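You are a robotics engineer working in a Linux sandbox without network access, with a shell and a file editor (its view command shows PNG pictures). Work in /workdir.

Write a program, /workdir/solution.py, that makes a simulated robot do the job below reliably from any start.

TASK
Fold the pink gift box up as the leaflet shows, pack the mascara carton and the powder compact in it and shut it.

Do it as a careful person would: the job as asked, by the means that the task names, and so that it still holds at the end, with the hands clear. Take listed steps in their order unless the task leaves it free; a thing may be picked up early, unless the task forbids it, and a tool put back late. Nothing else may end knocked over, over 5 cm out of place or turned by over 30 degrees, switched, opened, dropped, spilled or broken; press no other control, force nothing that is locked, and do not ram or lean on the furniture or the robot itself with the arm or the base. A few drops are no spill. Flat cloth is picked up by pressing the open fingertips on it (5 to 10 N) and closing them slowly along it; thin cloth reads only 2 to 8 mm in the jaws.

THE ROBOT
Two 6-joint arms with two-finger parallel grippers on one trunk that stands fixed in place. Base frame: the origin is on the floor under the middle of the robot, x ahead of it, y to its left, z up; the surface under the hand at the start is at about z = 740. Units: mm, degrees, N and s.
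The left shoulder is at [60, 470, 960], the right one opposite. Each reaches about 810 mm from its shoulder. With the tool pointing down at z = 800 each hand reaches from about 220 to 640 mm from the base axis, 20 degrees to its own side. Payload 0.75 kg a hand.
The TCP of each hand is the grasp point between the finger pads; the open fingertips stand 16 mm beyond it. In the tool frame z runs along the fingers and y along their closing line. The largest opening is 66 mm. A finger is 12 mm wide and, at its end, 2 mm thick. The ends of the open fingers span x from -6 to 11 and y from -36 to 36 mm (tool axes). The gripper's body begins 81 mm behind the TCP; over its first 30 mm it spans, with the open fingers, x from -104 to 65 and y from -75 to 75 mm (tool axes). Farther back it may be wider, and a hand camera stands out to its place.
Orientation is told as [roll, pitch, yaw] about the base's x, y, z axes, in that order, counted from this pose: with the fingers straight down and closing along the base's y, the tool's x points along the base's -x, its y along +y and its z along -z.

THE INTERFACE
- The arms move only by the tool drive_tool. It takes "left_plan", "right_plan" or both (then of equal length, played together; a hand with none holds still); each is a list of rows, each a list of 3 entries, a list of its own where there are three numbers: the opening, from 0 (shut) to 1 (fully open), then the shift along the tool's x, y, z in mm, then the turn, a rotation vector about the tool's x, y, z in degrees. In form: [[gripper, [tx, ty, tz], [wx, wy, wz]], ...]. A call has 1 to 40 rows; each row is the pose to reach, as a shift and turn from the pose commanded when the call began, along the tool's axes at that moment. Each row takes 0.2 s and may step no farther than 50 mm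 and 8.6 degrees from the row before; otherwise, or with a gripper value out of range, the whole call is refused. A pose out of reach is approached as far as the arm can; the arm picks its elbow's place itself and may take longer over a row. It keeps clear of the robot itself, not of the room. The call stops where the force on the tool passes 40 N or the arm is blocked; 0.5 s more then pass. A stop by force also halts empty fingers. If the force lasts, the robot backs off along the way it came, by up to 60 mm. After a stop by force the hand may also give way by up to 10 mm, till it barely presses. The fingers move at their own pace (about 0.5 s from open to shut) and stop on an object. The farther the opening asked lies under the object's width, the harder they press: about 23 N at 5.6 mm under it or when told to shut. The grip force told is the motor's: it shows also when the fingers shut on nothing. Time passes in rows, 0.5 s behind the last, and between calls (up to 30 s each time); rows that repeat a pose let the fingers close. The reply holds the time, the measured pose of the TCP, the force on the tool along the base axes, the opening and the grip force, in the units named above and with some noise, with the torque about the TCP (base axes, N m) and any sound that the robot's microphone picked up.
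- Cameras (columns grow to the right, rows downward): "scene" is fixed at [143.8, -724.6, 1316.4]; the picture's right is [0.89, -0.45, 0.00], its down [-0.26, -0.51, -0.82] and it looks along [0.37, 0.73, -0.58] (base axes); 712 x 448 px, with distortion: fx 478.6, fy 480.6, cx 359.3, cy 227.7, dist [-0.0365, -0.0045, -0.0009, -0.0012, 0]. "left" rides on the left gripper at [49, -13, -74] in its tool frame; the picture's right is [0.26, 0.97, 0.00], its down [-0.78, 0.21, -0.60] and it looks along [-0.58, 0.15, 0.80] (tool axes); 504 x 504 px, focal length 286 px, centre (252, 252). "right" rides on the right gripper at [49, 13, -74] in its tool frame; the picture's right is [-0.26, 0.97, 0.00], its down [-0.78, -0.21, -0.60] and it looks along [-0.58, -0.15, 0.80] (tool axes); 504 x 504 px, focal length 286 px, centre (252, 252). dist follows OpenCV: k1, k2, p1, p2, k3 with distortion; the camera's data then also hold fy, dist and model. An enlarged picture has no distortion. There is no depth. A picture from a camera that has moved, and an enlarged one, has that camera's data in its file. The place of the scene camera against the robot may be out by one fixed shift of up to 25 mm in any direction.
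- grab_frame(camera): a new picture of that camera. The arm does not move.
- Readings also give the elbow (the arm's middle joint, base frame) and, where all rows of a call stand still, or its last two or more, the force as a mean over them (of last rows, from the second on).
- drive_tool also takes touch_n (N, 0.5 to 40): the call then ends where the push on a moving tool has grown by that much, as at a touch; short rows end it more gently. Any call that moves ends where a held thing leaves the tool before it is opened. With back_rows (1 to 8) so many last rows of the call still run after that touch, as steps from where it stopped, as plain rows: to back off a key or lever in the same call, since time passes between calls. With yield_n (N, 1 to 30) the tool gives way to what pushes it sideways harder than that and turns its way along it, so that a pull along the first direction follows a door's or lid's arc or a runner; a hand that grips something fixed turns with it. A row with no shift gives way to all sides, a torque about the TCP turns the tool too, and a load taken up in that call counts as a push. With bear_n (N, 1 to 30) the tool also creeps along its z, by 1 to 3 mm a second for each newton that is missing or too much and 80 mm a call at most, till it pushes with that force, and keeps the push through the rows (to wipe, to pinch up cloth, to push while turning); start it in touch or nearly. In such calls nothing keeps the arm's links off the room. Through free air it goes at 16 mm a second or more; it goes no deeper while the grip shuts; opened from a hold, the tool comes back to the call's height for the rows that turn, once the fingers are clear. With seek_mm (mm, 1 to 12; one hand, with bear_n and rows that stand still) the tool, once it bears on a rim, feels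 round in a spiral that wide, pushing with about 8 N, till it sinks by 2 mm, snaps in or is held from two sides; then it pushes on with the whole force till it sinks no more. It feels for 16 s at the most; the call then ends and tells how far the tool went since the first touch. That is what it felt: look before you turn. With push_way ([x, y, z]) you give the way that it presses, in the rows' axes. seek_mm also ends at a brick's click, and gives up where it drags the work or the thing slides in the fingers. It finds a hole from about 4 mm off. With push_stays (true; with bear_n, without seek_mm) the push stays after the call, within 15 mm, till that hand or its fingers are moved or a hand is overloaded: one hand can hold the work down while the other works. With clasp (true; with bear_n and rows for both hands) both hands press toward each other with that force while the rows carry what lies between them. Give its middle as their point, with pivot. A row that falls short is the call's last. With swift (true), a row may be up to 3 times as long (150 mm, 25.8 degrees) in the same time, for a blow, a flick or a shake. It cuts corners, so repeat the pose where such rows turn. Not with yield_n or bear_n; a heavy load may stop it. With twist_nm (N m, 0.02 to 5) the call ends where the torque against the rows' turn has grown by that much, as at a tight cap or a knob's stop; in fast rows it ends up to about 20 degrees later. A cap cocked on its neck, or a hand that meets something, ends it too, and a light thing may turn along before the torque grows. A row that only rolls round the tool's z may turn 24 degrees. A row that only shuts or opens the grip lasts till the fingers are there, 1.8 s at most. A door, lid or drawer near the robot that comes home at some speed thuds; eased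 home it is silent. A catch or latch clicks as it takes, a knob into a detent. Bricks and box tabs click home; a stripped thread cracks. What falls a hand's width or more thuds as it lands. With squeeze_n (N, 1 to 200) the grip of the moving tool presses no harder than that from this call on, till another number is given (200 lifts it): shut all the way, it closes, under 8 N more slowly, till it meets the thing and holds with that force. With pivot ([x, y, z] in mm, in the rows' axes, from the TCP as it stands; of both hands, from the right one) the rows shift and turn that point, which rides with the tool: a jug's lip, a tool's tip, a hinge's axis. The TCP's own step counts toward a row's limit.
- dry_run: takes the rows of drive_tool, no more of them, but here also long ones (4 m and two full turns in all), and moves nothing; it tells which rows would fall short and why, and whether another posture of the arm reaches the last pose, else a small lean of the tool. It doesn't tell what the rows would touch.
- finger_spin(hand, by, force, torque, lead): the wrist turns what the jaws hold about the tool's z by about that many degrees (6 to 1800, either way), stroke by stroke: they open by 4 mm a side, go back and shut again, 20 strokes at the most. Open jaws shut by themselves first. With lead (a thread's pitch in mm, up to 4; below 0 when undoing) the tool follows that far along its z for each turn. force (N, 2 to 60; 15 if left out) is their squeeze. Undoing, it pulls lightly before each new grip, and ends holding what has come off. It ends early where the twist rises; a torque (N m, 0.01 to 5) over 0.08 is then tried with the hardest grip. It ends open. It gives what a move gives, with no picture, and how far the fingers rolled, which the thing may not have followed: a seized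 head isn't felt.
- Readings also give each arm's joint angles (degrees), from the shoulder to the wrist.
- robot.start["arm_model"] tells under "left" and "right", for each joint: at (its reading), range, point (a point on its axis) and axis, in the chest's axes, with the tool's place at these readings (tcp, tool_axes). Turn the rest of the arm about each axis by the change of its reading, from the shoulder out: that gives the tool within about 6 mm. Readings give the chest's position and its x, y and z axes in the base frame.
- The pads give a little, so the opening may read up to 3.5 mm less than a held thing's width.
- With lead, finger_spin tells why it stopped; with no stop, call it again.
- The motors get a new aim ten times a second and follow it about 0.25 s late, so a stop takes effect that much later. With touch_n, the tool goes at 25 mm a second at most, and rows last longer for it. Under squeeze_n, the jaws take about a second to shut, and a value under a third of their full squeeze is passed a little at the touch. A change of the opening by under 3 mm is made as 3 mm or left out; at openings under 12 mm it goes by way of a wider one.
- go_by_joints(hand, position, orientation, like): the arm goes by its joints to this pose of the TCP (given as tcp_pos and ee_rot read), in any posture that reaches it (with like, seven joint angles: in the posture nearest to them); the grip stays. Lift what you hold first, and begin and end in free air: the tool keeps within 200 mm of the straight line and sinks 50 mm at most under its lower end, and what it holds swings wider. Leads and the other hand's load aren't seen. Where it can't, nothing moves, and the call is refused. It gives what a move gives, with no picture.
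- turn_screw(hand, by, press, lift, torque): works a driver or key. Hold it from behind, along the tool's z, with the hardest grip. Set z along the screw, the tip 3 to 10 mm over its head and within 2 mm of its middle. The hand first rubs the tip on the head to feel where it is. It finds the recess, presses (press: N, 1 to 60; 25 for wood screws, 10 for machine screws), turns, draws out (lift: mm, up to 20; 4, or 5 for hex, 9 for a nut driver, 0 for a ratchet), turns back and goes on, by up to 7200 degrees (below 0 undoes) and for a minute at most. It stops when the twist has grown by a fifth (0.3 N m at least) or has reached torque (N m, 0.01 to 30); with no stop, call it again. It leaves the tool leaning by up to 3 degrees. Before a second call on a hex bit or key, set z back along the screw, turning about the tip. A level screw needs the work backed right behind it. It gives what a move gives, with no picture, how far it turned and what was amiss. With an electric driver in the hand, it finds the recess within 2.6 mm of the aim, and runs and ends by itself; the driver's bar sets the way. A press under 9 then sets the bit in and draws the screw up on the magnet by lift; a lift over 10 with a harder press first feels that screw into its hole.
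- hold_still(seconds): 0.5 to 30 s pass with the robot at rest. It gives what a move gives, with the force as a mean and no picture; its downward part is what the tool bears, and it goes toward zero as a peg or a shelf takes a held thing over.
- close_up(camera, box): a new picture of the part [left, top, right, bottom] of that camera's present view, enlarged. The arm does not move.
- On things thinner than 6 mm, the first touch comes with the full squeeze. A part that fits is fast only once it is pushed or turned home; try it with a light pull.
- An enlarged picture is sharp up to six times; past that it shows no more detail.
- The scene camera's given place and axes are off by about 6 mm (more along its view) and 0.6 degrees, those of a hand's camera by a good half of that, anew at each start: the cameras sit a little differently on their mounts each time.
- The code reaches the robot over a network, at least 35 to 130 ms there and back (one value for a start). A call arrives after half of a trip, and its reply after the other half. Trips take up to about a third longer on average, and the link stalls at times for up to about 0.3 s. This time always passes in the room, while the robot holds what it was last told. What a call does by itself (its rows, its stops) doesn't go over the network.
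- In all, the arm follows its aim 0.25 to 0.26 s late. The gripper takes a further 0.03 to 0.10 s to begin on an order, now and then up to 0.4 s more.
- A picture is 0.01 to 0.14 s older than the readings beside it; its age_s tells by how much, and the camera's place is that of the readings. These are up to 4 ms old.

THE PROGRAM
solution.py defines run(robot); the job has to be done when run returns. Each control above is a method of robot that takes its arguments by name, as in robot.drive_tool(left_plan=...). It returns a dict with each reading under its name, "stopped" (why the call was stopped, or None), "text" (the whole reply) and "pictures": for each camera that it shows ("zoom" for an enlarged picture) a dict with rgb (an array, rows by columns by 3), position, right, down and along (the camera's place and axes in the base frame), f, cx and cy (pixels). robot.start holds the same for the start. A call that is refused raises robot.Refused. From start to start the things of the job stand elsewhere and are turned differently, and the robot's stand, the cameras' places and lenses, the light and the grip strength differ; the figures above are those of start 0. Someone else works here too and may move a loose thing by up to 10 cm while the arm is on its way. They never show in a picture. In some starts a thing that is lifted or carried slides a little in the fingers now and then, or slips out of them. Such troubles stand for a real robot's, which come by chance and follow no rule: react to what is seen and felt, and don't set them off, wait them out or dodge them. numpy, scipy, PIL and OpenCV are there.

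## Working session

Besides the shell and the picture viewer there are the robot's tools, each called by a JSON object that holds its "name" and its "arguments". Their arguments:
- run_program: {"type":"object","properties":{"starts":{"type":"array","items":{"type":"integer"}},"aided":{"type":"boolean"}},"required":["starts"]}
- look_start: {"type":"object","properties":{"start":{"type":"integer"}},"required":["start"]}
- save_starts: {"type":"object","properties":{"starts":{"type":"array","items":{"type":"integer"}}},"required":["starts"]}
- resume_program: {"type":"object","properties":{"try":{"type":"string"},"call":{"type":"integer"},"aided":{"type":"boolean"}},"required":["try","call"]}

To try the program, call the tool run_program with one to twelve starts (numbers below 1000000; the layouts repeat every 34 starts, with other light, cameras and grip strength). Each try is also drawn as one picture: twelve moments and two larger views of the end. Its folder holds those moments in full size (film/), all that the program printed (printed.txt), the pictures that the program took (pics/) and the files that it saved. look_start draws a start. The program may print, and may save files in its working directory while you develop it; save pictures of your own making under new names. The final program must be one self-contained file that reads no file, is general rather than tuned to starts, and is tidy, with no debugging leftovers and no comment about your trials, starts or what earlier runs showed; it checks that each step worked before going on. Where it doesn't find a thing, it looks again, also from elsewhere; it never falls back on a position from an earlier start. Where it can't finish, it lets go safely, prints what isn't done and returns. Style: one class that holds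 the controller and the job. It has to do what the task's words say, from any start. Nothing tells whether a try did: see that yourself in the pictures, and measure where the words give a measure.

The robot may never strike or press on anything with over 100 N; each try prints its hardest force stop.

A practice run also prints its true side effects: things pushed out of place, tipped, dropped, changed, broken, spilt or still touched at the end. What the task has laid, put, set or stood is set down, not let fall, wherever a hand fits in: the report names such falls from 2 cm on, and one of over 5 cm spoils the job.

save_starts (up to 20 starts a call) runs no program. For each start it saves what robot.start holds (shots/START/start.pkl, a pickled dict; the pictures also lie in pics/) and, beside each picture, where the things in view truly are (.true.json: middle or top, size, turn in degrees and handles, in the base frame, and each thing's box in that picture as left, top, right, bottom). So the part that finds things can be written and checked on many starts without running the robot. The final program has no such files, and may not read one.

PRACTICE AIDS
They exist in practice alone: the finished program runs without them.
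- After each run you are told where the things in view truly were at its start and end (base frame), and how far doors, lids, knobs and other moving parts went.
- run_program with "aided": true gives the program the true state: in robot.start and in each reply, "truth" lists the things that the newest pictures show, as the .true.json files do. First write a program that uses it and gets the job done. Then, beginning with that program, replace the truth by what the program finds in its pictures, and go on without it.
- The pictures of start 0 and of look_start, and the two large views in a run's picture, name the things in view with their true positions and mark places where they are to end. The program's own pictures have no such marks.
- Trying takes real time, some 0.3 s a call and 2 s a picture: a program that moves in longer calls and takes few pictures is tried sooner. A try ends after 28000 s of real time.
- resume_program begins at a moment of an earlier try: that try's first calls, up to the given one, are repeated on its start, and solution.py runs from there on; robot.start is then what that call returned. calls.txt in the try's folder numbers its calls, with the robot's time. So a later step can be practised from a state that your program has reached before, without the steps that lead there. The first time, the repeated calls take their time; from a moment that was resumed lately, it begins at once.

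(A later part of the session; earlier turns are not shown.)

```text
truly, parts that move: pink gift box right side turns from 90 (shut) to 0 (open) degrees: -0 at the start, -0.1 to 158.5 on the way, 91 at the end; pink gift box right front ear turns from 90 (shut) to 0 (open) degrees: -0 at the start, -70.4 to 147.1 on the way, 89.6 at the end; pink gift box right back ear turns from 90 (shut) to 0 (open) degrees: 0 at the start, -70.4 to 147.6 on the way, 89.5 at the end; pink gift box front wall turns from 90 (shut) to 0 (open) degrees: -0 at the start, -0 to 90.4 on the way, 89.5 at the end; pink gift box back wall turns from 90 (shut) to 0 (open) degrees: -0 at the start, -0.8 to 90.4 on the way, 87.9 at the end; pink gift box wall top turns from 90 (shut) to 0 (open) degrees: -0 at the start, -0 to 98.4 on the way, 83.8 at the end; pink gift box inner wall turns from 90 (shut) to 0 (open) degrees: -0 at the start, -0.8 to 106.4 on the way, 95.4 at the end; pink gift box left side turns from 90 (shut) to 0 (open) degrees: -0 at the start, -0 to 159.2 on the way, 91.3 at the end
The box is folded, packed and shut.

start 105: the program ran to its end; ended at 1292 s after 580 calls; force stops 0; side effects: none; picture: runs/064_start105/film.png
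truly, at the start (base frame, mm): pink gift box middle [337.0, -25.0, 741.0], turned 164.0 degrees; mascara carton middle [485.0, 187.0, 749.0], turned 153.0 degrees; pink gift box inside top [336.0, -27.0, 743.0], turned 164.0 degrees; powder compact middle [296.0, 222.0, 749.0], turned 142.0 degrees; pink square bead middle [406.0, 360.0, 752.0], turned -90.0 degrees; pink gift box back wall middle [311.0, -116.0, 741.0], turned to -0.0 degrees (shut 90.0, open 0.0); yellow square bead middle [356.0, 360.0, 752.0], turned -90.0 degrees; charm ring middle [406.0, 410.0, 762.0], turned -90.0 degrees; pink gift box right side middle [231.0, 4.0, 741.0], turned to -0.0 degrees (shut 90.0, open 0.0); pink gift box right back ear middle [207.0, -85.0, 741.0], turned to 0.0 degrees (shut 90.0, open 0.0); white round bead middle [356.0, 410.0, 753.0], turned -90.0 degrees; pink gift box lid middle [287.0, -202.0, 741.0], turned to -0.0 degrees (shut 90.0, open 0.0); pink gift box front wall middle [362.0, 66.0, 741.0], turned to -0.0 degrees (shut 90.0, open 0.0); pink gift box right lid wing middle [193.0, -179.0, 741.0], turned to 0.0 degrees (shut 90.0, open 0.0); pink gift box left side middle [442.0, -55.0, 741.0], turned to -0.0 degrees (shut 90.0, open 0.0); pink gift box right front ear middle [256.0, 93.0, 741.0], turned to -0.0 degrees (shut 90.0, open 0.0)
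truly, at the end (base frame, mm): pink gift box middle [404.0, 23.0, 741.0], turned -173.0 degrees; mascara carton middle [406.0, -5.0, 752.0], turned -83.0 degrees; pink gift box inside top [404.0, 21.0, 743.0], turned -173.0 degrees; powder compact middle [400.0, 46.0, 752.0], turned 87.0 degrees; gold flat bead middle [306.0, 360.0, 750.0], turned -90.0 degrees; yellow square bead middle [356.0, 360.0, 752.0], turned -90.0 degrees; pink gift box right lid wing middle [337.0, -54.0, 844.0], turned to 92.3 degrees (shut 90.0, open 0.0); pink gift box lid flap middle [411.0, -32.0, 915.0], turned to 51.3 degrees (shut 90.0, open 0.0); teal round bead middle [306.0, 410.0, 753.0], turned -90.0 degrees; pink square bead middle [406.0, 360.0, 752.0], turned -90.0 degrees; pink gift box lid middle [415.0, -65.0, 845.0], turned to 50.3 degrees (shut 90.0, open 0.0); white round bead middle [356.0, 410.0, 753.0], turned -90.0 degrees; charm ring middle [406.0, 410.0, 762.0], turned -90.0 degrees; pink gift box wall top middle [396.0, 86.0, 796.0], turned to 93.7 degrees (shut 90.0, open 0.0); pink gift box front wall middle [396.0, 89.0, 769.0], turned to 89.5 degrees (shut 90.0, open 0.0); pink gift box inner wall middle [397.0, 82.0, 769.0], turned to 85.5 degrees (shut 90.0, open 0.0)
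truly, parts that move: pink gift box back wall turns from 90 (shut) to 0 (open) degrees: -0 at the start, -0.7 to 90.5 on the way, 51.4 at the end; pink gift box right side turns from 90 (shut) to 0 (open) degrees: -0 at the start, -0 to 158.7 on the way, 91.4 at the end; pink gift box right back ear turns from 90 (shut) to 0 (open) degrees: 0 at the start, -70.8 to 153.5 on the way, 89.1 at the end; pink gift box lid turns from 90 (shut) to 0 (open) degrees: -0 at the start, -0.1 to 86.8 on the way, 50.3 at the end; pink gift box front wall turns from 90 (shut) to 0 (open) degrees: -0 at the start, -0 to 90.4 on the way, 89.5 at the end; pink gift box right lid wing turns from 90 (shut) to 0 (open) degrees: 0 at the start, 0 to 162.5 on the way, 92.3 at the end; pink gift box left side turns from 90 (shut) to 0 (open) degrees: -0 at the start, -0 to 159.4 on the way, 91.4 at the end; pink gift box right front ear turns from 90 (shut) to 0 (open) degrees: -0 at the start, -70.8 to 149.8 on the way, 89.6 at the end
the lid isn't shut: the wings don't go in
the lid isn't shut: the wings don't go in
the lid isn't shut: the wings don't go in
Stopped because the lid isn't shut. Not done: shutting the box.

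start 106: the program ran to its end; ended at 1294 s after 597 calls; force stops 0; side effects: none; picture: runs/064_start106/film.png
truly, at the start (base frame, mm): pink gift box middle [424.0, -117.0, 741.0], turned 167.0 degrees; mascara carton middle [584.0, 150.0, 749.0], turned 55.0 degrees; pink gift box inside top [423.0, -118.0, 743.0], turned 167.0 degrees; powder compact middle [369.0, 135.0, 749.0], turned 3.0 degrees; pink gift box right side middle [317.0, -92.0, 741.0], turned to -0.0 degrees (shut 90.0, open 0.0); pink gift box right back ear middle [297.0, -182.0, 741.0], turned to 0.0 degrees (shut 90.0, open 0.0); pink gift box right front ear middle [338.0, -2.0, 741.0], turned to -0.0 degrees (shut 90.0, open 0.0); gold flat bead middle [456.0, 310.0, 750.0], turned -90.0 degrees; pink gift box back wall middle [403.0, -208.0, 741.0], turned to -0.0 degrees (shut 90.0, open 0.0); pink gift box inner wall middle [458.0, 35.0, 741.0], turned to -0.0 degrees (shut 90.0, open 0.0); pink gift box front wall middle [445.0, -25.0, 741.0], turned to -0.0 degrees (shut 90.0, open 0.0); yellow square bead middle [506.0, 310.0, 752.0], turned -90.0 degrees; pink gift box right lid wing middle [287.0, -276.0, 741.0], turned to 0.0 degrees (shut 90.0, open 0.0); teal round bead middle [456.0, 360.0, 753.0], turned -90.0 degrees; pink gift box wall top middle [452.0, 5.0, 741.0], turned to -0.0 degrees (shut 90.0, open 0.0); pink gift box lid middle [383.0, -295.0, 741.0], turned to -0.0 degrees (shut 90.0, open 0.0)
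truly, at the end (base frame, mm): pink gift box middle [399.0, 35.0, 741.0], turned -177.0 degrees; mascara carton middle [403.0, 3.0, 752.0], turned 93.0 degrees; pink gift box inside top [399.0, 33.0, 743.0], turned -177.0 degrees; powder compact middle [394.0, 55.0, 752.0], turned -25.0 degrees; pink gift box lid flap middle [403.0, -40.0, 917.0], turned to 58.4 degrees (shut 90.0, open 0.0); pink gift box right lid wing middle [326.0, -47.0, 847.0], turned to 90.4 degrees (shut 90.0, open 0.0); pink gift box wall top middle [395.0, 98.0, 796.0], turned to 93.5 degrees (shut 90.0, open 0.0); pink gift box lid middle [404.0, -64.0, 845.0], turned to 43.0 degrees (shut 90.0, open 0.0); gold flat bead middle [456.0, 310.0, 750.0], turned -90.0 degrees; teal round bead middle [456.0, 360.0, 753.0], turned -90.0 degrees; pink gift box front wall middle [395.0, 102.0, 769.0], turned to 89.5 degrees (shut 90.0, open 0.0); pink gift box inner wall middle [396.0, 95.0, 769.0], turned to 85.8 degrees (shut 90.0, open 0.0); yellow square bead middle [506.0, 310.0, 752.0], turned -90.0 degrees; white round bead middle [506.0, 360.0, 753.0], turned -90.0 degrees; pink gift box right side middle [318.0, 31.0, 769.0], turned to 91.4 degrees (shut 90.0, open 0.0); pink gift box left lid wing middle [480.0, -39.0, 847.0], turned to 89.6 degrees (shut 90.0, open 0.0)
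truly, parts that move: pink gift box right side turns from 90 (shut) to 0 (open) degrees: -0 at the start, -0 to 157.5 on the way, 91.4 at the end; pink gift box right back ear turns from 90 (shut) to 0 (open) degrees: 0 at the start, -66.7 to 146.6 on the way, 88.4 at the end; pink gift box right front ear turns from 90 (shut) to 0 (open) degrees: -0 at the start, -66.8 to 148.3 on the way, 89.6 at the end; pink gift box back wall turns from 90 (shut) to 0 (open) degrees: -0 at the start, -0.9 to 90.5 on the way, 50 at the end; pink gift box inner wall turns from 90 (shut) to 0 (open) degrees: -0 at the start, -0.1 to 102.4 on the way, 85.8 at the end; pink gift box front wall turns from 90 (shut) to 0 (open) degrees: -0 at the start, -0 to 90.5 on the way, 89.5 at the end; pink gift box right lid wing turns from 90 (shut) to 0 (open) degrees: 0 at the start, 0 to 161.2 on the way, 90.4 at the end; pink gift box wall top turns from 90 (shut) to 0 (open) degrees: -0 at the start, -0.1 to 98.7 on the way, 93.5 at the end
the powder compact wasn't set down: stopped in row 3 (left hand): the held thing left the tool; the commanded pose is now the measured one
the lid isn't shut: the wings don't go in
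the lid isn't shut: the wings don't go in
the lid isn't shut: the wings don't go in
Stopped because the lid isn't shut. Not done: shutting the box.

start 108: the program ran to its end; ended at 1196 s after 542 calls; force stops 0; side effects: none; picture: runs/064_start108/film.png
truly, at the start (base frame, mm): pink gift box middle [394.0, -92.0, 741.0], turned 172.0 degrees; mascara carton middle [564.0, 151.0, 749.0], turned 103.0 degrees; pink gift box inside top [393.0, -94.0, 743.0], turned 172.0 degrees; powder compact middle [373.0, 149.0, 749.0], turned 151.0 degrees; pink gift box back wall middle [380.0, -185.0, 741.0], turned to -0.0 degrees (shut 90.0, open 0.0); pink gift box lid middle [367.0, -273.0, 741.0], turned to -0.0 degrees (shut 90.0, open 0.0); pink gift box right back ear middle [272.0, -167.0, 741.0], turned to 0.0 degrees (shut 90.0, open 0.0); pink gift box left back ear middle [488.0, -200.0, 741.0], turned to 0.0 degrees (shut 90.0, open 0.0); pink gift box right lid wing middle [270.0, -262.0, 741.0], turned to 0.0 degrees (shut 90.0, open 0.0); pink gift box right side middle [286.0, -76.0, 741.0], turned to -0.0 degrees (shut 90.0, open 0.0); pink gift box left lid wing middle [462.0, -291.0, 741.0], turned to 0.0 degrees (shut 90.0, open 0.0); pink gift box left side middle [502.0, -108.0, 741.0], turned to -0.0 degrees (shut 90.0, open 0.0); pink gift box lid flap middle [354.0, -357.0, 741.0], turned to 0.0 degrees (shut 90.0, open 0.0); pink gift box front wall middle [407.0, 1.0, 741.0], turned to -0.0 degrees (shut 90.0, open 0.0); pink gift box right front ear middle [299.0, 16.0, 741.0], turned to -0.0 degrees (shut 90.0, open 0.0); pink gift box left front ear middle [515.0, -16.0, 741.0], turned to -0.0 degrees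 (shut 90.0, open 0.0)
truly, at the end (base frame, mm): pink gift box middle [395.0, 0.0, 741.0], turned 180.0 degrees; gold flat bead middle [406.0, 410.0, 750.0], turned -90.0 degrees; pink gift box wall top middle [395.0, 63.0, 797.0], turned to 82.8 degrees (shut 90.0, open 0.0); teal bottle cap middle [381.0, -465.0, 758.0], turned -90.0 degrees; yellow square bead middle [456.0, 410.0, 752.0], turned -90.0 degrees; teal round bead middle [406.0, 460.0, 753.0], turned -90.0 degrees; pink gift box front wall middle [395.0, 66.0, 769.0], turned to 89.5 degrees (shut 90.0, open 0.0); pink gift box inner wall middle [395.0, 59.0, 770.0], turned to 96.4 degrees (shut 90.0, open 0.0); pink gift box back wall middle [394.0, -68.0, 769.0], turned to 87.8 degrees (shut 90.0, open 0.0); pink gift box lid flap middle [395.0, 55.0, 771.0], turned to 86.5 degrees (shut 90.0, open 0.0); white round bead middle [456.0, 460.0, 753.0], turned -90.0 degrees; pink square bead middle [506.0, 410.0, 752.0], turned -90.0 degrees; purple perfume bottle middle [381.0, -535.0, 771.0], turned -90.0 degrees; pink gift box lid middle [395.0, -8.0, 795.0], turned to 93.4 degrees (shut 90.0, open 0.0); pink gift box right lid wing middle [319.0, -4.0, 775.0], turned to 94.8 degrees (shut 90.0, open 0.0); pink gift box right side middle [314.0, 0.0, 769.0], turned to 91.3 degrees (shut 90.0, open 0.0)
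truly, parts that move: pink gift box back wall turns from 90 (shut) to 0 (open) degrees: -0 at the start, -0.2 to 90.5 on the way, 87.8 at the end; pink gift box lid turns from 90 (shut) to 0 (open) degrees: -0 at the start, -0.1 to 93.4 on the way, 93.4 at the end; pink gift box right back ear turns from 90 (shut) to 0 (open) degrees: 0 at the start, -69.5 to 153.2 on the way, 89.5 at the end; pink gift box left back ear turns from 90 (shut) to 0 (open) degrees: 0 at the start, -75.5 to 150.5 on the way, 89.5 at the end; pink gift box right lid wing turns from 90 (shut) to 0 (open) degrees: 0 at the start, 0 to 161.9 on the way, 94.8 at the end; pink gift box right side turns from 90 (shut) to 0 (open) degrees: -0 at the start, -0 to 158.3 on the way, 91.3 at the end; pink gift box left lid wing turns from 90 (shut) to 0 (open) degrees: 0 at the start, 0 to 169.2 on the way, 99.3 at the end; pink gift box left side turns from 90 (shut) to 0 (open) degrees: -0 at the start, -0 to 160.2 on the way, 91.4 at the end
the mascara carton isn't packed: the left hand can't reach [569. 160. 846.]
the mascara carton isn't packed: the left hand can't reach [569. 160. 846.]
the mascara carton isn't packed: the left hand can't reach [569. 160. 846.]
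the mascara carton isn't packed: the left hand can't reach [569. 160. 846.]
The box is folded, packed and shut.

start 111: the program ran to its end; ended at 966 s after 433 calls; force stops 0; side effects: none; picture: runs/064_start111/film.png
truly, at the start (base frame, mm): pink gift box middle [426.0, -68.0, 741.0], turned 177.0 degrees; mascara carton middle [526.0, 228.0, 749.0], turned 96.0 degrees; pink gift box inside top [426.0, -70.0, 743.0], turned 177.0 degrees; powder compact middle [295.0, 199.0, 749.0], turned -154.0 degrees; gold flat bead middle [406.0, 360.0, 750.0], turned -90.0 degrees; yellow square bead middle [456.0, 360.0, 752.0], turned -90.0 degrees; pink square bead middle [506.0, 360.0, 752.0], turned -90.0 degrees; teal round bead middle [406.0, 410.0, 753.0], turned -90.0 degrees; white round bead middle [456.0, 410.0, 753.0], turned -90.0 degrees; pink gift box right side middle [317.0, -63.0, 741.0], turned to -0.0 degrees (shut 90.0, open 0.0); charm ring middle [506.0, 410.0, 762.0], turned -90.0 degrees; pink gift box inner wall middle [433.0, 87.0, 741.0], turned to -0.0 degrees (shut 90.0, open 0.0); pink gift box right front ear middle [321.0, 29.0, 741.0], turned to -0.0 degrees (shut 90.0, open 0.0); pink gift box right back ear middle [312.0, -156.0, 741.0], turned to 0.0 degrees (shut 90.0, open 0.0); pink gift box wall top middle [432.0, 57.0, 741.0], turned to -0.0 degrees (shut 90.0, open 0.0); pink gift box front wall middle [430.0, 26.0, 741.0], turned to -0.0 degrees (shut 90.0, open 0.0)
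truly, at the end (base frame, mm): pink gift box middle [392.0, 1.0, 741.0], turned -180.0 degrees; pink gift box inside top [392.0, 0.0, 743.0], turned -180.0 degrees; gold flat bead middle [406.0, 360.0, 750.0], turned -90.0 degrees; teal round bead middle [406.0, 410.0, 753.0], turned -90.0 degrees; yellow square bead middle [456.0, 360.0, 752.0], turned -90.0 degrees; pink gift box wall top middle [391.0, 65.0, 796.0], turned to 91.0 degrees (shut 90.0, open 0.0); white round bead middle [456.0, 410.0, 753.0], turned -90.0 degrees; pink gift box front wall middle [391.0, 68.0, 769.0], turned to 89.5 degrees (shut 90.0, open 0.0); pink gift box back wall middle [392.0, -66.0, 769.0], turned to 87.8 degrees (shut 90.0, open 0.0); pink gift box inner wall middle [391.0, 61.0, 769.0], turned to 88.3 degrees (shut 90.0, open 0.0); pink square bead middle [506.0, 360.0, 752.0], turned -90.0 degrees; pink gift box lid flap middle [391.0, 57.0, 770.0], turned to 86.2 degrees (shut 90.0, open 0.0); charm ring middle [506.0, 410.0, 762.0], turned -90.0 degrees; teal bottle cap middle [381.0, -515.0, 758.0], turned -90.0 degrees; pink gift box lid middle [392.0, -6.0, 795.0], turned to 93.6 degrees (shut 90.0, open 0.0); pink gift box right lid wing middle [317.0, -4.0, 775.0], turned to 95.3 degrees (shut 90.0, open 0.0)
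truly, parts that move: pink gift box right side turns from 90 (shut) to 0 (open) degrees: -0 at the start, -0 to 158.4 on the way, 91.4 at the end; pink gift box inner wall turns from 90 (shut) to 0 (open) degrees: -0 at the start, -0 to 109.6 on the way, 88.3 at the end; pink gift box right front ear turns from 90 (shut) to 0 (open) degrees: -0 at the start, -70 to 150.5 on the way, 89.6 at the end; pink gift box right back ear turns from 90 (shut) to 0 (open) degrees: 0 at the start, -70 to 150.3 on the way, 89.5 at the end; pink gift box wall top turns from 90 (shut) to 0 (open) degrees: -0 at the start, -0 to 98 on the way, 91 at the end; pink gift box front wall turns from 90 (shut) to 0 (open) degrees: -0 at the start, -0 to 90.4 on the way, 89.5 at the end; pink gift box back wall turns from 90 (shut) to 0 (open) degrees: -0 at the start, -0.9 to 90.5 on the way, 87.8 at the end; pink gift box right lid wing turns from 90 (shut) to 0 (open) degrees: 0 at the start, 0 to 162.4 on the way, 95.3 at the end
The box is folded, packed and shut.

start 112: the program ran to its end; ended at 1083 s after 490 calls; force stops 0; side effects: none; picture: runs/064_start112/film.png
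truly, at the start (base frame, mm): pink gift box middle [364.0, -10.0, 741.0], turned -154.0 degrees; mascara carton middle [563.0, 194.0, 749.0], turned -50.0 degrees; pink gift box inside top [365.0, -11.0, 743.0], turned -154.0 degrees; powder compact middle [306.0, 202.0, 749.0], turned -104.0 degrees; pink gift box inner wall middle [297.0, 131.0, 741.0], turned to -0.0 degrees (shut 90.0, open 0.0); pink gift box left front ear middle [422.0, 121.0, 741.0], turned to -0.0 degrees (shut 90.0, open 0.0); pink gift box wall top middle [310.0, 103.0, 741.0], turned to -0.0 degrees (shut 90.0, open 0.0); pink gift box front wall middle [323.0, 75.0, 741.0], turned to -0.0 degrees (shut 90.0, open 0.0); pink gift box right back ear middle [306.0, -140.0, 741.0], turned to 0.0 degrees (shut 90.0, open 0.0); pink gift box back wall middle [405.0, -95.0, 741.0], turned to -0.0 degrees (shut 90.0, open 0.0); pink gift box right side middle [266.0, -57.0, 741.0], turned to -0.0 degrees (shut 90.0, open 0.0); gold flat bead middle [406.0, 410.0, 750.0], turned -90.0 degrees; yellow square bead middle [456.0, 410.0, 752.0], turned -90.0 degrees; pink gift box left side middle [463.0, 37.0, 741.0], turned to -0.0 degrees (shut 90.0, open 0.0); pink gift box right lid wing middle [357.0, -220.0, 741.0], turned to 0.0 degrees (shut 90.0, open 0.0); pink gift box lid middle [443.0, -175.0, 741.0], turned to -0.0 degrees (shut 90.0, open 0.0)
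truly, at the end (base frame, mm): pink gift box middle [390.0, -3.0, 741.0], turned 180.0 degrees; pink gift box inside top [390.0, -5.0, 743.0], turned 180.0 degrees; gold flat bead middle [406.0, 410.0, 750.0], turned -90.0 degrees; pink gift box wall top middle [390.0, 61.0, 797.0], turned to 88.5 degrees (shut 90.0, open 0.0); teal bottle cap middle [381.0, -465.0, 758.0], turned -90.0 degrees; yellow square bead middle [456.0, 410.0, 752.0], turned -90.0 degrees; teal round bead middle [406.0, 460.0, 753.0], turned -90.0 degrees; pink gift box front wall middle [390.0, 64.0, 769.0], turned to 89.5 degrees (shut 90.0, open 0.0); pink gift box back wall middle [390.0, -70.0, 769.0], turned to 87.9 degrees (shut 90.0, open 0.0); pink gift box inner wall middle [390.0, 57.0, 770.0], turned to 90.7 degrees (shut 90.0, open 0.0); pink gift box lid flap middle [390.0, 52.0, 769.0], turned to 85.6 degrees (shut 90.0, open 0.0); purple bottle cap middle [446.0, -465.0, 758.0], turned -90.0 degrees; white round bead middle [456.0, 460.0, 753.0], turned -90.0 degrees; pink square bead middle [506.0, 410.0, 752.0], turned -90.0 degrees; pink gift box lid middle [390.0, -10.0, 794.0], turned to 94.2 degrees (shut 90.0, open 0.0); purple perfume bottle middle [381.0, -535.0, 771.0], turned -90.0 degrees
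truly, parts that move: pink gift box inner wall turns from 90 (shut) to 0 (open) degrees: -0 at the start, -0 to 110.3 on the way, 90.7 at the end; pink gift box left front ear turns from 90 (shut) to 0 (open) degrees: -0 at the start, -74.6 to 155.1 on the way, 89.6 at the end; pink gift box wall top turns from 90 (shut) to 0 (open) degrees: -0 at the start, -0 to 97.6 on the way, 88.5 at the end; pink gift box front wall turns from 90 (shut) to 0 (open) degrees: -0 at the start, -0 to 90.4 on the way, 89.5 at the end; pink gift box right back ear turns from 90 (shut) to 0 (open) degrees: 0 at the start, -70.1 to 151.7 on the way, 89.5 at the end; pink gift box back wall turns from 90 (shut) to 0 (open) degrees: -0 at the start, -0.5 to 90.5 on the way, 87.9 at the end; pink gift box right side turns from 90 (shut) to 0 (open) degrees: -0 at the start, -0 to 158.5 on the way, 91.3 at the end; pink gift box left side turns from 90 (shut) to 0 (open) degrees: -0 at the start, -0 to 159.8 on the way, 91.3 at the end
The box is folded, packed and shut.

start 113: the program ran to its end; ended at 1274 s after 553 calls; force stops 1, the hardest at 44 N; side effects: none; picture: runs/064_start113/film.png
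truly, at the start (base frame, mm): pink gift box middle [367.0, 7.0, 741.0], turned -168.0 degrees; mascara carton middle [564.0, 183.0, 749.0], turned -96.0 degrees; pink gift box inside top [367.0, 6.0, 743.0], turned -168.0 degrees; powder compact middle [363.0, 240.0, 749.0], turned -178.0 degrees; pink gift box right side middle [260.0, -15.0, 741.0], turned to -0.0 degrees (shut 90.0, open 0.0); pink gift box right back ear middle [279.0, -106.0, 741.0], turned to 0.0 degrees (shut 90.0, open 0.0); pink gift box right front ear middle [241.0, 75.0, 741.0], turned to -0.0 degrees (shut 90.0, open 0.0); pink gift box back wall middle [386.0, -85.0, 741.0], turned to -0.0 degrees (shut 90.0, open 0.0); pink gift box front wall middle [348.0, 100.0, 741.0], turned to -0.0 degrees (shut 90.0, open 0.0); pink gift box wall top middle [341.0, 130.0, 741.0], turned to -0.0 degrees (shut 90.0, open 0.0); gold flat bead middle [356.0, 410.0, 750.0], turned -90.0 degrees; pink gift box right lid wing middle [310.0, -195.0, 741.0], turned to 0.0 degrees (shut 90.0, open 0.0); yellow square bead middle [406.0, 410.0, 752.0], turned -90.0 degrees; pink gift box inner wall middle [335.0, 160.0, 741.0], turned to -0.0 degrees (shut 90.0, open 0.0); pink gift box lid middle [405.0, -172.0, 741.0], turned to -0.0 degrees (shut 90.0, open 0.0); pink gift box left side middle [474.0, 30.0, 741.0], turned to -0.0 degrees (shut 90.0, open 0.0)
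truly, at the end (base frame, mm): pink gift box middle [387.0, -1.0, 741.0], turned -180.0 degrees; pink gift box inside top [387.0, -3.0, 743.0], turned -180.0 degrees; gold flat bead middle [356.0, 410.0, 750.0], turned -90.0 degrees; yellow square bead middle [406.0, 410.0, 752.0], turned -90.0 degrees; teal bottle cap middle [331.0, -465.0, 758.0], turned -90.0 degrees; pink gift box wall top middle [386.0, 62.0, 796.0], turned to 91.1 degrees (shut 90.0, open 0.0); teal round bead middle [356.0, 460.0, 753.0], turned -90.0 degrees; purple bottle cap middle [396.0, -465.0, 758.0], turned -90.0 degrees; pink gift box right back ear middle [335.0, -65.0, 769.0], turned to 89.5 degrees (shut 90.0, open 0.0); pink square bead middle [456.0, 410.0, 752.0], turned -90.0 degrees; white round bead middle [406.0, 460.0, 753.0], turned -90.0 degrees; pink gift box front wall middle [386.0, 65.0, 769.0], turned to 89.5 degrees (shut 90.0, open 0.0); pink gift box back wall middle [387.0, -69.0, 769.0], turned to 87.8 degrees (shut 90.0, open 0.0); pink gift box inner wall middle [386.0, 58.0, 769.0], turned to 88.1 degrees (shut 90.0, open 0.0); pink gift box lid flap middle [386.0, 54.0, 770.0], turned to 85.9 degrees (shut 90.0, open 0.0); charm ring middle [456.0, 460.0, 762.0], turned -90.0 degrees
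truly, parts that move: pink gift box right side turns from 90 (shut) to 0 (open) degrees: -0 at the start, -0 to 154.9 on the way, 90.6 at the end; pink gift box right back ear turns from 90 (shut) to 0 (open) degrees: 0 at the start, -58.1 to 149.5 on the way, 89.5 at the end; pink gift box right front ear turns from 90 (shut) to 0 (open) degrees: -0 at the start, -58.2 to 148.6 on the way, 89.6 at the end; pink gift box back wall turns from 90 (shut) to 0 (open) degrees: -0 at the start, -0.9 to 90.5 on the way, 87.8 at the end; pink gift box front wall turns from 90 (shut) to 0 (open) degrees: -0 at the start, -0 to 90.4 on the way, 89.5 at the end; pink gift box wall top turns from 90 (shut) to 0 (open) degrees: -0 at the start, -0 to 98.5 on the way, 91.1 at the end; pink gift box right lid wing turns from 90 (shut) to 0 (open) degrees: 0 at the start, 0 to 164.4 on the way, 96.8 at the end; pink gift box inner wall turns from 90 (shut) to 0 (open) degrees: -0 at the start, -0 to 105.8 on the way, 88.1 at the end
the inner wall's tabs aren't in their slots: stopped in row 2 (right hand): the force on the tool passed its limit at 44 N (the readings are from after the stop); the commanded pose is now the measured one
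The box is folded, packed and shut.

start 116: the program ran to its end; ended at 1162 s after 515 calls; force stops 0; side effects: none; picture: runs/064_start116/film.png
truly, at the start (base frame, mm): pink gift box middle [423.0, -15.0, 741.0], turned 178.0 degrees; mascara carton middle [563.0, 203.0, 749.0], turned 37.0 degrees; pink gift box inside top [423.0, -17.0, 743.0], turned 178.0 degrees; powder compact middle [384.0, 243.0, 749.0], turned 50.0 degrees; pink gift box right side middle [313.0, -12.0, 741.0], turned to -0.0 degrees (shut 90.0, open 0.0); pink square bead middle [456.0, 410.0, 752.0], turned -90.0 degrees; yellow square bead middle [406.0, 410.0, 752.0], turned -90.0 degrees; charm ring middle [456.0, 460.0, 762.0], turned -90.0 degrees; pink gift box right back ear middle [311.0, -105.0, 741.0], turned to 0.0 degrees (shut 90.0, open 0.0); white round bead middle [406.0, 460.0, 753.0], turned -90.0 degrees; gold flat bead middle [356.0, 410.0, 750.0], turned -90.0 degrees; pink gift box back wall middle [420.0, -110.0, 741.0], turned to -0.0 degrees (shut 90.0, open 0.0); teal round bead middle [356.0, 460.0, 753.0], turned -90.0 degrees; pink gift box right front ear middle [316.0, 80.0, 741.0], turned to -0.0 degrees (shut 90.0, open 0.0); pink gift box front wall middle [425.0, 79.0, 741.0], turned to -0.0 degrees (shut 90.0, open 0.0); charm pin middle [426.0, 560.0, 813.0], turned -90.0 degrees
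truly, at the end (base frame, mm): pink gift box middle [386.0, 7.0, 741.0], turned -179.0 degrees; pink gift box inside top [386.0, 5.0, 743.0], turned -179.0 degrees; gold flat bead middle [356.0, 410.0, 750.0], turned -90.0 degrees; yellow square bead middle [406.0, 410.0, 752.0], turned -90.0 degrees; teal round bead middle [356.0, 460.0, 753.0], turned -90.0 degrees; teal bottle cap middle [331.0, -465.0, 758.0], turned -90.0 degrees; pink gift box wall top middle [385.0, 70.0, 796.0], turned to 91.0 degrees (shut 90.0, open 0.0); pink square bead middle [456.0, 410.0, 752.0], turned -90.0 degrees; white round bead middle [406.0, 460.0, 753.0], turned -90.0 degrees; purple bottle cap middle [396.0, -465.0, 758.0], turned -90.0 degrees; pink gift box front wall middle [385.0, 74.0, 769.0], turned to 89.5 degrees (shut 90.0, open 0.0); pink gift box back wall middle [387.0, -61.0, 769.0], turned to 87.8 degrees (shut 90.0, open 0.0); pink gift box inner wall middle [385.0, 67.0, 769.0], turned to 88.2 degrees (shut 90.0, open 0.0); pink gift box lid flap middle [386.0, 62.0, 770.0], turned to 86.1 degrees (shut 90.0, open 0.0); charm ring middle [456.0, 460.0, 762.0], turned -90.0 degrees; pink bottle cap middle [461.0, -465.0, 758.0], turned -90.0 degrees
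truly, parts that move: pink gift box right side turns from 90 (shut) to 0 (open) degrees: -0 at the start, -0 to 155.5 on the way, 91.1 at the end; pink gift box right back ear turns from 90 (shut) to 0 (open) degrees: 0 at the start, -60.6 to 148.5 on the way, 89.5 at the end; pink gift box back wall turns from 90 (shut) to 0 (open) degrees: -0 at the start, -0.8 to 90.5 on the way, 87.8 at the end; pink gift box right front ear turns from 90 (shut) to 0 (open) degrees: -0 at the start, -60.7 to 149.2 on the way, 89.6 at the end; pink gift box front wall turns from 90 (shut) to 0 (open) degrees: -0 at the start, -0 to 90.4 on the way, 89.5 at the end; pink gift box wall top turns from 90 (shut) to 0 (open) degrees: -0 at the start, -0 to 98.4 on the way, 91 at the end; pink gift box right lid wing turns from 90 (shut) to 0 (open) degrees: 0 at the start, 0 to 161.6 on the way, 94.4 at the end; pink gift box lid turns from 90 (shut) to 0 (open) degrees: -0 at the start, -0.2 to 93.7 on the way, 93.7 at the end
The box is folded, packed and shut.
```

```bash
cd /workdir; ls; wc -l src/*.py; cat src/40_fold.py
```

```text
dev
final.py
geo.py
mont.py
ov.py
pics
rect.py
runs
shots
solution.py
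src
src_old037
src_old049
src_old051
src_old057
start0
   38 src/00_head.py
   12 src/05_box.py
   58 src/06_panels.py
  271 src/10_geom.py
  183 src/20_ctrl.py
  157 src/30_calib.py
  212 src/35_survey.py
  105 src/38_poses.py
  258 src/39_move.py
  309 src/40_fold.py
   98 src/50_job.py
 1701 total

    # ---------------------------------------------------------------- folding single panels

    def finger_at(self, hand, stance, finger):
        """Where in the box frame the place is that `put` would have set on its point."""
        return carry(inverse(self.box) @ self.tool(hand) @ inverse(self.put((0, 0, 0), stance, finger)) @ self.box,
                     (0, 0, 0))

    def upright(self, hand, outward, tilt):
        """The stance, and the finger, that sets the inner face of an open finger against an edge facing outward."""
        facing = np.degrees(np.arctan2(outward[1], outward[0]))
        toward_shoulder = inverse(self.box)[:2, :2] @ (-1, SIDE[hand])
        sign = 1 if np.linalg.det([toward_shoulder, outward[:2]]) > 0 else -1
        if abs(outward[0]) > 0.7:
            sign = -sign
        return (facing - 90 * sign, 0, sign * tilt), sign * OPEN / 2

    def lift(self, hand, hinge, spot, angle, force):
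        """Raises a flat panel by the friction of a finger that pushes against its free edge, so that it stays ajar."""
        outward = PANELS[hinge].outward
        edge, inward = np.array([*spot, 0]), -self.way(*outward)
        stance, finger = self.upright(hand, outward, 5)

        def at(point):
            return self.put(point, stance, finger)

        def contact():
            return table + np.clip((self.finger_at(hand, stance, finger) - edge) @ outward, -7, 1) * outward
        above = at(edge + 5 * outward + 7 * Z)
        self.go(hand, above, OPEN)
        for down in (5, 8, 11):
            rows = self.path(hand, [above, at(edge + 5 * outward)], 3)
            self.play({hand: rows + [(rows[-1][0], OPEN, -down * Z)]})
            table = self.finger_at(hand, stance, finger)[2] * Z
            self.play({hand: [(at(edge + away * outward + table), OPEN, share * inward - down * Z)
                              for away, share in ((4, 1), (2, 2), (0, 3), (-1, 4), (-1, 5))]})
            if self.finger_at(hand, stance, finger)[2] < table[2] + 1.3:
                break
        self.note("edge", down, table[2], self.finger_at(hand, stance, finger) - edge)
        self.play({hand: [(at(edge + contact()), OPEN, share * force * inward - down * Z) for share in (0.75, 1, 1)]})
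        self.note("full", self.finger_at(hand, stance, finger) - edge)
        rows, shift = [], contact()
        for share in np.linspace(0, 1, 36):
            fold = folded(hinge, {**self.angles, hinge: angle * np.interp(share, (0.1, 0.35, 1), (0, 0.1, 1))})
            push = -force * self.way(*unit(outward + fold[:3, :3] @ outward)) - down * ramp(share, 0.25, 0) * Z
            rows.append((at(carry(fold, edge) + shift), OPEN, push))
        self.play({hand: rows}, ease=0.15)
        self.note("top", self.finger_at(hand, stance, finger) - carry(fold, edge) - shift)
        self.wait(3)
        self.move(hand, at(carry(fold, edge + 9 * outward)), at(edge + 10 * outward + 45 * Z), step=6)
        self.report(hand, 'lifted')
        self.angles[hinge] = 20.0

    def push_over(self, hand, hinge, spot, angle, lean):
        """Hooks a finger behind a panel that stands ajar, bends it to the angle and lets the crease take a set.

        The finger passes over a panel that lies flat."""
        outward = PANELS[hinge].outward
        edge, first = np.array([*spot, 0]), min(self.angles[hinge], 45)
        stance, finger = self.upright(hand, outward, 10)
        rows = []
        for raised in np.linspace(first, angle, int((angle - first) / 5) + 2):
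            fold = folded(hinge, {**self.angles, hinge: raised})
            along = fold[:3, :3] @ outward
            below = unit(-Z - 0.25 * outward) if raised < 76 else -along
            tip = carry(fold, edge) + 11 * below
            tip = tip + max(0, 6.5 - tip[2]) * Z
            leaning = stance + np.interp(raised, (25, 80), (0, 1)) * np.array(lean)
            rows.append((self.put(tip, leaning, finger), OPEN, -np.interp(raised, (30, 60), (6, 0)) * self.way(*along)))
        self.go(hand, pose(self.way(*(8 * outward))) @ rows[0][0], OPEN, 30 if first < 30 else 75)
        self.move(hand, rows[0][0], step=3)
        self.play({hand: rows})
        self.settle({hand: 0})
        self.report(hand, 'over')
        self.wait(5)
        self.move(hand, *[row[0] for row in rows[:len(rows) // 3:-3]], step=12)
        self.angles[hinge] = SET * angle
        self.angles.update({name: SPLAY for name, panel in PANELS.items() if panel.parent == hinge})

    def fold_up(self, hinge, spot, hold, least, angle, lean=(0, 0, 0)):
        """Folds a panel up from the table with the right hand, till it stays at the least angle or more."""
        def once(attempt):
            self.hold("left", *hold)
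            again = self.angles[hinge] > 0.75 * least
            if not again:
                self.lift("right", hinge, spot, 36, LIFT_PUSHES[attempt])
            self.push_over("right", hinge, spot, angle + 5 * again, lean)
            self.look("right", *panels)
        panels = [name for name, panel in PANELS.items() if hinge in (name, panel.parent)]
        self.insist(f"the {hinge} isn't folded up", lambda: self.angles[hinge] >= least, once, len(LIFT_PUSHES), panels)

    def fold_ear(self, hand, name, hold, least, angle):
        """Bends an ear in from outside, till it stays at the least angle or more.

        The push begins low down and with a finger's flat inner face, so that the side wall doesn't give way."""
        sign, end = np.sign(PANELS[name].shape[0])
        outer = -sign * SIDE[hand]

        def row(turned, astride):
            opening = float(np.interp(turned, (0, 70), (OPEN, 28))) * astride
            stance = (90 * SIDE[hand], -23, outer * np.interp(turned, (40, 90), (7, 0)))
            spot = (sign * np.interp(turned, (60, 120), (93, 104)), end * np.interp(turned, (-30, 30), (96, 110)))
            return self.against(name, {name: turned}, spot, stance, opening, outer * opening / 2), opening, 0 * Z

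        def once(attempt):
            hold()
            first, last = self.angles[name] - 16, angle + 5 * attempt
            rows = [row(turned, first < 15) for turned in np.linspace(first, last, int((last - first) / 5))]
            self.go(hand, *rows[0][:2])
            self.play({hand: rows})
            self.report(hand, 'over')
            self.wait(5)
            self.play({hand: [row(turned, first < 15) for turned in np.linspace(last, 65, 10)]})
            self.angles[name] = SET * angle
            self.look(hand, name, PANELS[name].parent)
        self.insist(f"the {name} isn't folded in", lambda: self.angles[name] >= least, once, 4, [name])

    # ---------------------------------------------------------------- the front wall

    def hook(self, along, height, tilt):
        return self.put((0, along, height), (0, 0, -tilt), -25)

    def raise_front(self, attempt):
        """Gets a finger under the inner wall's edge, and raises the front wall so that it stays slanting."""
        hand = "left"
        self.hold("right", *BEHIND)
        if self.angles["wall top"] + self.angles["front wall"] < AJAR:
            self.lift(hand, "wall top", (0, -181.4), 55, LIFT_PUSHES[attempt])
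        arc = [self.hook(-66.6 - radius * np.cos(np.radians(wall)), 1.5 + radius * np.sin(np.radians(wall)), 38)
               for wall, radius in np.linspace((3, 106), (100, 88), 21)]
        self.go(hand, self.hook(-188, 7, 38), 50.0, 30)
        self.move(hand, *arc, step=6)
        self.report(hand, 'wall up')
        self.wait(4)
        self.move(hand, *arc[:7:-2], self.hook(-190, 70, 38), step=15)
        self.angles["front wall"] = 48.0
        self.look(hand, "front wall", "wall top")

    def square_sides(self):
        """Nudges both side walls upright, so that the front ears lie low enough for the wall to roll over them."""
        for name, sign in (("far side", -1), ("near side", 1)):
            arc = [self.against(name, {name: angle}, (sign * 120, -30), (90, -23, 0), 50.0, -sign * 25)
                   for angle in range(66, 100, 4)]
            self.go("left", arc[0], 50.0)
            self.move("left", *arc, arc[-1], arc[-1], *arc[::-2], step=4)
            self.angles[name] = 89.0
            self.report("left", 'square')

    def roll_front(self, attempt):
        """Rolls the inner wall over the front ears, and pinches and presses it till its tabs are in their slots.

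        One finger curls the inner wall close to its crease, while the other keeps the front wall upright."""
        hand = "left"

        def row(curl, opening=None):
            top = np.interp(curl, (57, 88, 114, 142), (40, 71, 92, 96))
            fold = folded("inner wall", {"front wall": 89, "wall top": top, "inner wall": curl - top})
            tip = carry(fold, (0, -121.6 - np.interp(curl, (60, 106, 130, 160), (23, 20, 46, 53)), 0))
            tilt = np.interp(curl, (60, 100, 106, 160), (45, 25, 25, 0))
            force = np.interp(curl, (60, 75, 106, 125), (3, 8, 12, 0))
            opening = opening or max((tip[1] + 69) / np.cos(np.radians(tilt)), 14)
            return self.put(tip, (0, 0, -tilt), opening / 2), opening, force * self.way(*fold[:3, 2])

        def pinch(tilt, height=24):
            return self.put((0, -68.1 + self.width(hand) / 2, height), (0, 0, -tilt))
        self.hold("right", *BEHIND)
        self.square_sides()
        cup = row(60, 56.0)[0]
        approach = [pose(self.way(0, *shift)) @ cup for shift in ((-112, -7), (-62, 8), (-18, 11), (-6, 6), (0, 0))]
        self.go(hand, approach[0], 56.0, 110)
        rows = self.path(hand, approach, 7) + [row(60, 47.0), row(60, 38.0)] + [row(curl) for curl in range(61, 107, 3)]
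        self.play({hand: rows})
        self.report(hand, 'over')
        if self.error(hand)[2] > 15:
            self.play({hand: rows[::-1]})
            raise self.Halted("the inner wall doesn't roll over the ears")
        self.play({hand: [row(curl) for curl in range(109, 161, 3)]})
        self.report(hand, 'down')
        self.play({hand: [(pinch(0), 0.0, 0 * Z)] * 5, "right": [(self.arms["right"].aim, 0.0, -16 * Z)]})
        self.report(hand, 'pinch')
        for tilt in (8, -6, 6, -6, 8, -8):
            if self.width(hand) < 11:
                break
            self.move(hand, pinch(tilt), step=3)
            self.report(hand, 'rock')
        self.move(hand, pinch(-3), step=3)
        self.report(hand, 'back')
        self.play({hand: [(pinch(-3, height), 0.0, -down * Z) for height, down in np.linspace((24, 5), (10, 18), 10)]},
                  squeeze_n=10)
        self.report(hand, 'slid')
        self.wait(3)
        self.play({hand: [(self.tool(hand), 0.0, -down * Z) for down in (12, 9, 6, 3, 0)]}, ease=0.2)
        self.grip(hand, 34.0, squeeze_n=200)
        self.report(hand, 'open')
        self.angles.update({"front wall": 89.5, "wall top": 80.0, "inner wall": 100.0})
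        self.look(hand, "front wall")
        self.doubled = self.angles["front wall"] > 80
        if not self.doubled:
            self.angles.update({"front wall": 50.0, "wall top": 42.0, "inner wall": 62.0})
            self.look(hand, *FRONT)

    def seat_tabs(self):
        """Presses on top of the double front wall, so that its tabs go all the way home."""
        self.withdraw("right")
        top = self.put((0, -57, 59), (90, -15, 0))
        self.go("left", pose(6 * Z) @ top, 0.0)
        self.play({"left": [(top, 0.0, -down * Z) for down in np.linspace(0, 24, 8)]})
        self.report("left", 'top')
        self.wait(4)
        self.leave("left")

    # ---------------------------------------------------------------- the lid

    def behind_lid(self, wall, along):
        return self.against("lid", {"back wall": wall}, (0, 121.5 + along), (0, 0, 45), 14.0, -7.0, length=12)

    def square_ears(self):
        """Nudges both back ears in with the open fingers, so that they don't hold the back wall down."""
        behind, beyond = (self.put((0, along, 24), (-90, -28, 0)) for along in (100, 60))
        self.go("right", behind, OPEN)
        self.move("right", beyond, beyond, step=4)
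        self.report("right", 'ears')
        self.move("right", behind, step=8)

    def raise_lid(self, attempt):
        """Takes the flap and raises the back wall by it, then pushes it upright, so that the lid stays slanting."""
        hand = "right"

        def at(wall):
            flap = np.interp(wall, (25, 58), (self.angles["flap"], 50))
            point = carry(folded("flap", {"back wall": wall, "lid": 0, "flap": flap}), (0, 263, BOARD / 2))
            return self.put(point, (0, 0, 90 - wall - flap))
        self.bring(self.station)
        self.take_front()
        self.square_ears()
        self.go(hand, pose(-40 * at(0)[:3, 2]) @ at(0), 30.0)
        self.angles.update({"back wall": 41.0, "lid": 0.0})
        self.move(hand, at(0), step=8)
        self.grip(hand, 0.0)
        self.move(hand, *[at(wall) for wall in np.linspace(0, 58, 20)[1:]], step=12)
        self.wait(3)
        self.move(hand, *[at(wall) for wall in np.linspace(58, 34, 6)[1:]], step=15)
        self.grip(hand, 34.0)
        self.move(hand, pose(-45 * at(34)[:3, 2]) @ at(34), step=12)
        self.report(hand, 'let go')
        arc = [self.behind_lid(wall, 100) for wall in np.linspace(17, 93, 23)]
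        self.move(hand, self.put((0, 270, 160), (0, 0, 30)), self.put((0, 260, 58), (0, 0, 40)), opening=14.0)
        self.move(hand, *arc, step=15)
        self.report(hand, 'upright')
        self.wait(4)
        self.move(hand, *arc[:2:-2], step=18)
        self.report(hand, 'let go')
        self.move(hand, self.put((0, 262, 78), (0, 0, 45)))
        self.grip("left", 34.0)
        self.look("left", "back wall", "lid")

    def close_lid(self, attempt):
        """Bends the lid over with one hand, and tucks the flap in with the other."""
        pusher, tucker = "right", "left"

        def on_lid(lid):
            tip = carry(folded("lid", {"back wall": 90, "lid": lid}), (0, 161.5, 0))
            tilt = np.interp(lid, (55, 75), (45, 35))
            opening = float(np.clip((70 - tip[1]) / np.cos(np.radians(tilt)), 14, OPEN))
            return self.put(tip, (0, 0, tilt), -opening / 2), opening, 0 * Z

        def on_flap(lid, flap, gap=0.0):
            angles = {"back wall": 90, "lid": lid, "flap": flap}
            return self.against("flap", angles, (0, 269), (90, -48, 0), 0.0, gap=gap), 0.0, 0 * Z

        def in_front(along, height, lean=-48):
            return self.put((0, along, height), (90, lean, 0))

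        # The tucking hand backs the front wall while the other one bends the lid till the wings are in.
        self.go(tucker, in_front(-80, 48), 0.0, 90)
        self.move(tucker, in_front(-71, 48), step=4)
        behind = [self.behind_lid(wall, np.interp(wall, (45, 88), (100, 40))) for wall in np.linspace(25, 90, 19)]
        self.go(pusher, self.put((0, 262, 78), (0, 0, 45)), 14.0, 30)
        self.move(pusher, *behind, step=12)
        self.report(pusher, 'upright')
        self.play({pusher: [on_lid(lid) for lid in np.linspace(min(self.angles["lid"] + 4, 50), 58, 15)]})
        self.report(pusher, 'over')
        if self.error(pusher)[2] > 7.5 + 2 * attempt:
            self.move(pusher, *behind[::-2], step=12)
            raise self.Halted("the wings don't go in")

        # It then bends the flap in, and guides it behind the front wall as the lid comes down.
        flap, lids = self.angles["flap"], np.linspace(60, 74, 8)
        self.move(tucker, in_front(-115, 70), in_front(-110, 135), on_flap(58, flap, 14)[0], step=12)
        self.play({tucker: [on_flap(58, angle) for angle in np.linspace(flap - 15, 108, 16)]})
        self.report(tucker, 'flap in')
        self.play({tucker: [on_flap(lid, 108) for lid in lids], pusher: [on_lid(lid) for lid in lids]})
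        self.report(tucker, 'tucked')

        # At last it presses the lid home, and lets go after the other hand.
        self.move(tucker, pose(self.way(0, -25, 15)) @ self.arms[tucker].aim, in_front(-75, 115, -30),
                  in_front(-40, 105, -20), step=8)
        self.play({tucker: [(in_front(-42, height, -20), 0.0, -down * Z)
                            for height, down in np.linspace((98, 0), (62, 4), 10)]})
        self.report(tucker, 'home')
        self.wait(5)
        self.move(pusher, pose(self.way(0, 30, 40)) @ self.arms[pusher].aim, self.put((0, 190, 220), (0, 0, 35)),
                  step=15)
        self.withdraw(pusher)
        self.move(tucker, pose(30 * Z) @ self.arms[tucker].aim, step=5)
        self.move(tucker, in_front(-150, 130, -20), step=15)
        self.angles.update({"back wall": 88.0, "lid": 92.0, "flap": 86.0})
        self.wait(5)
        self.look("left", "lid", "back wall")
```

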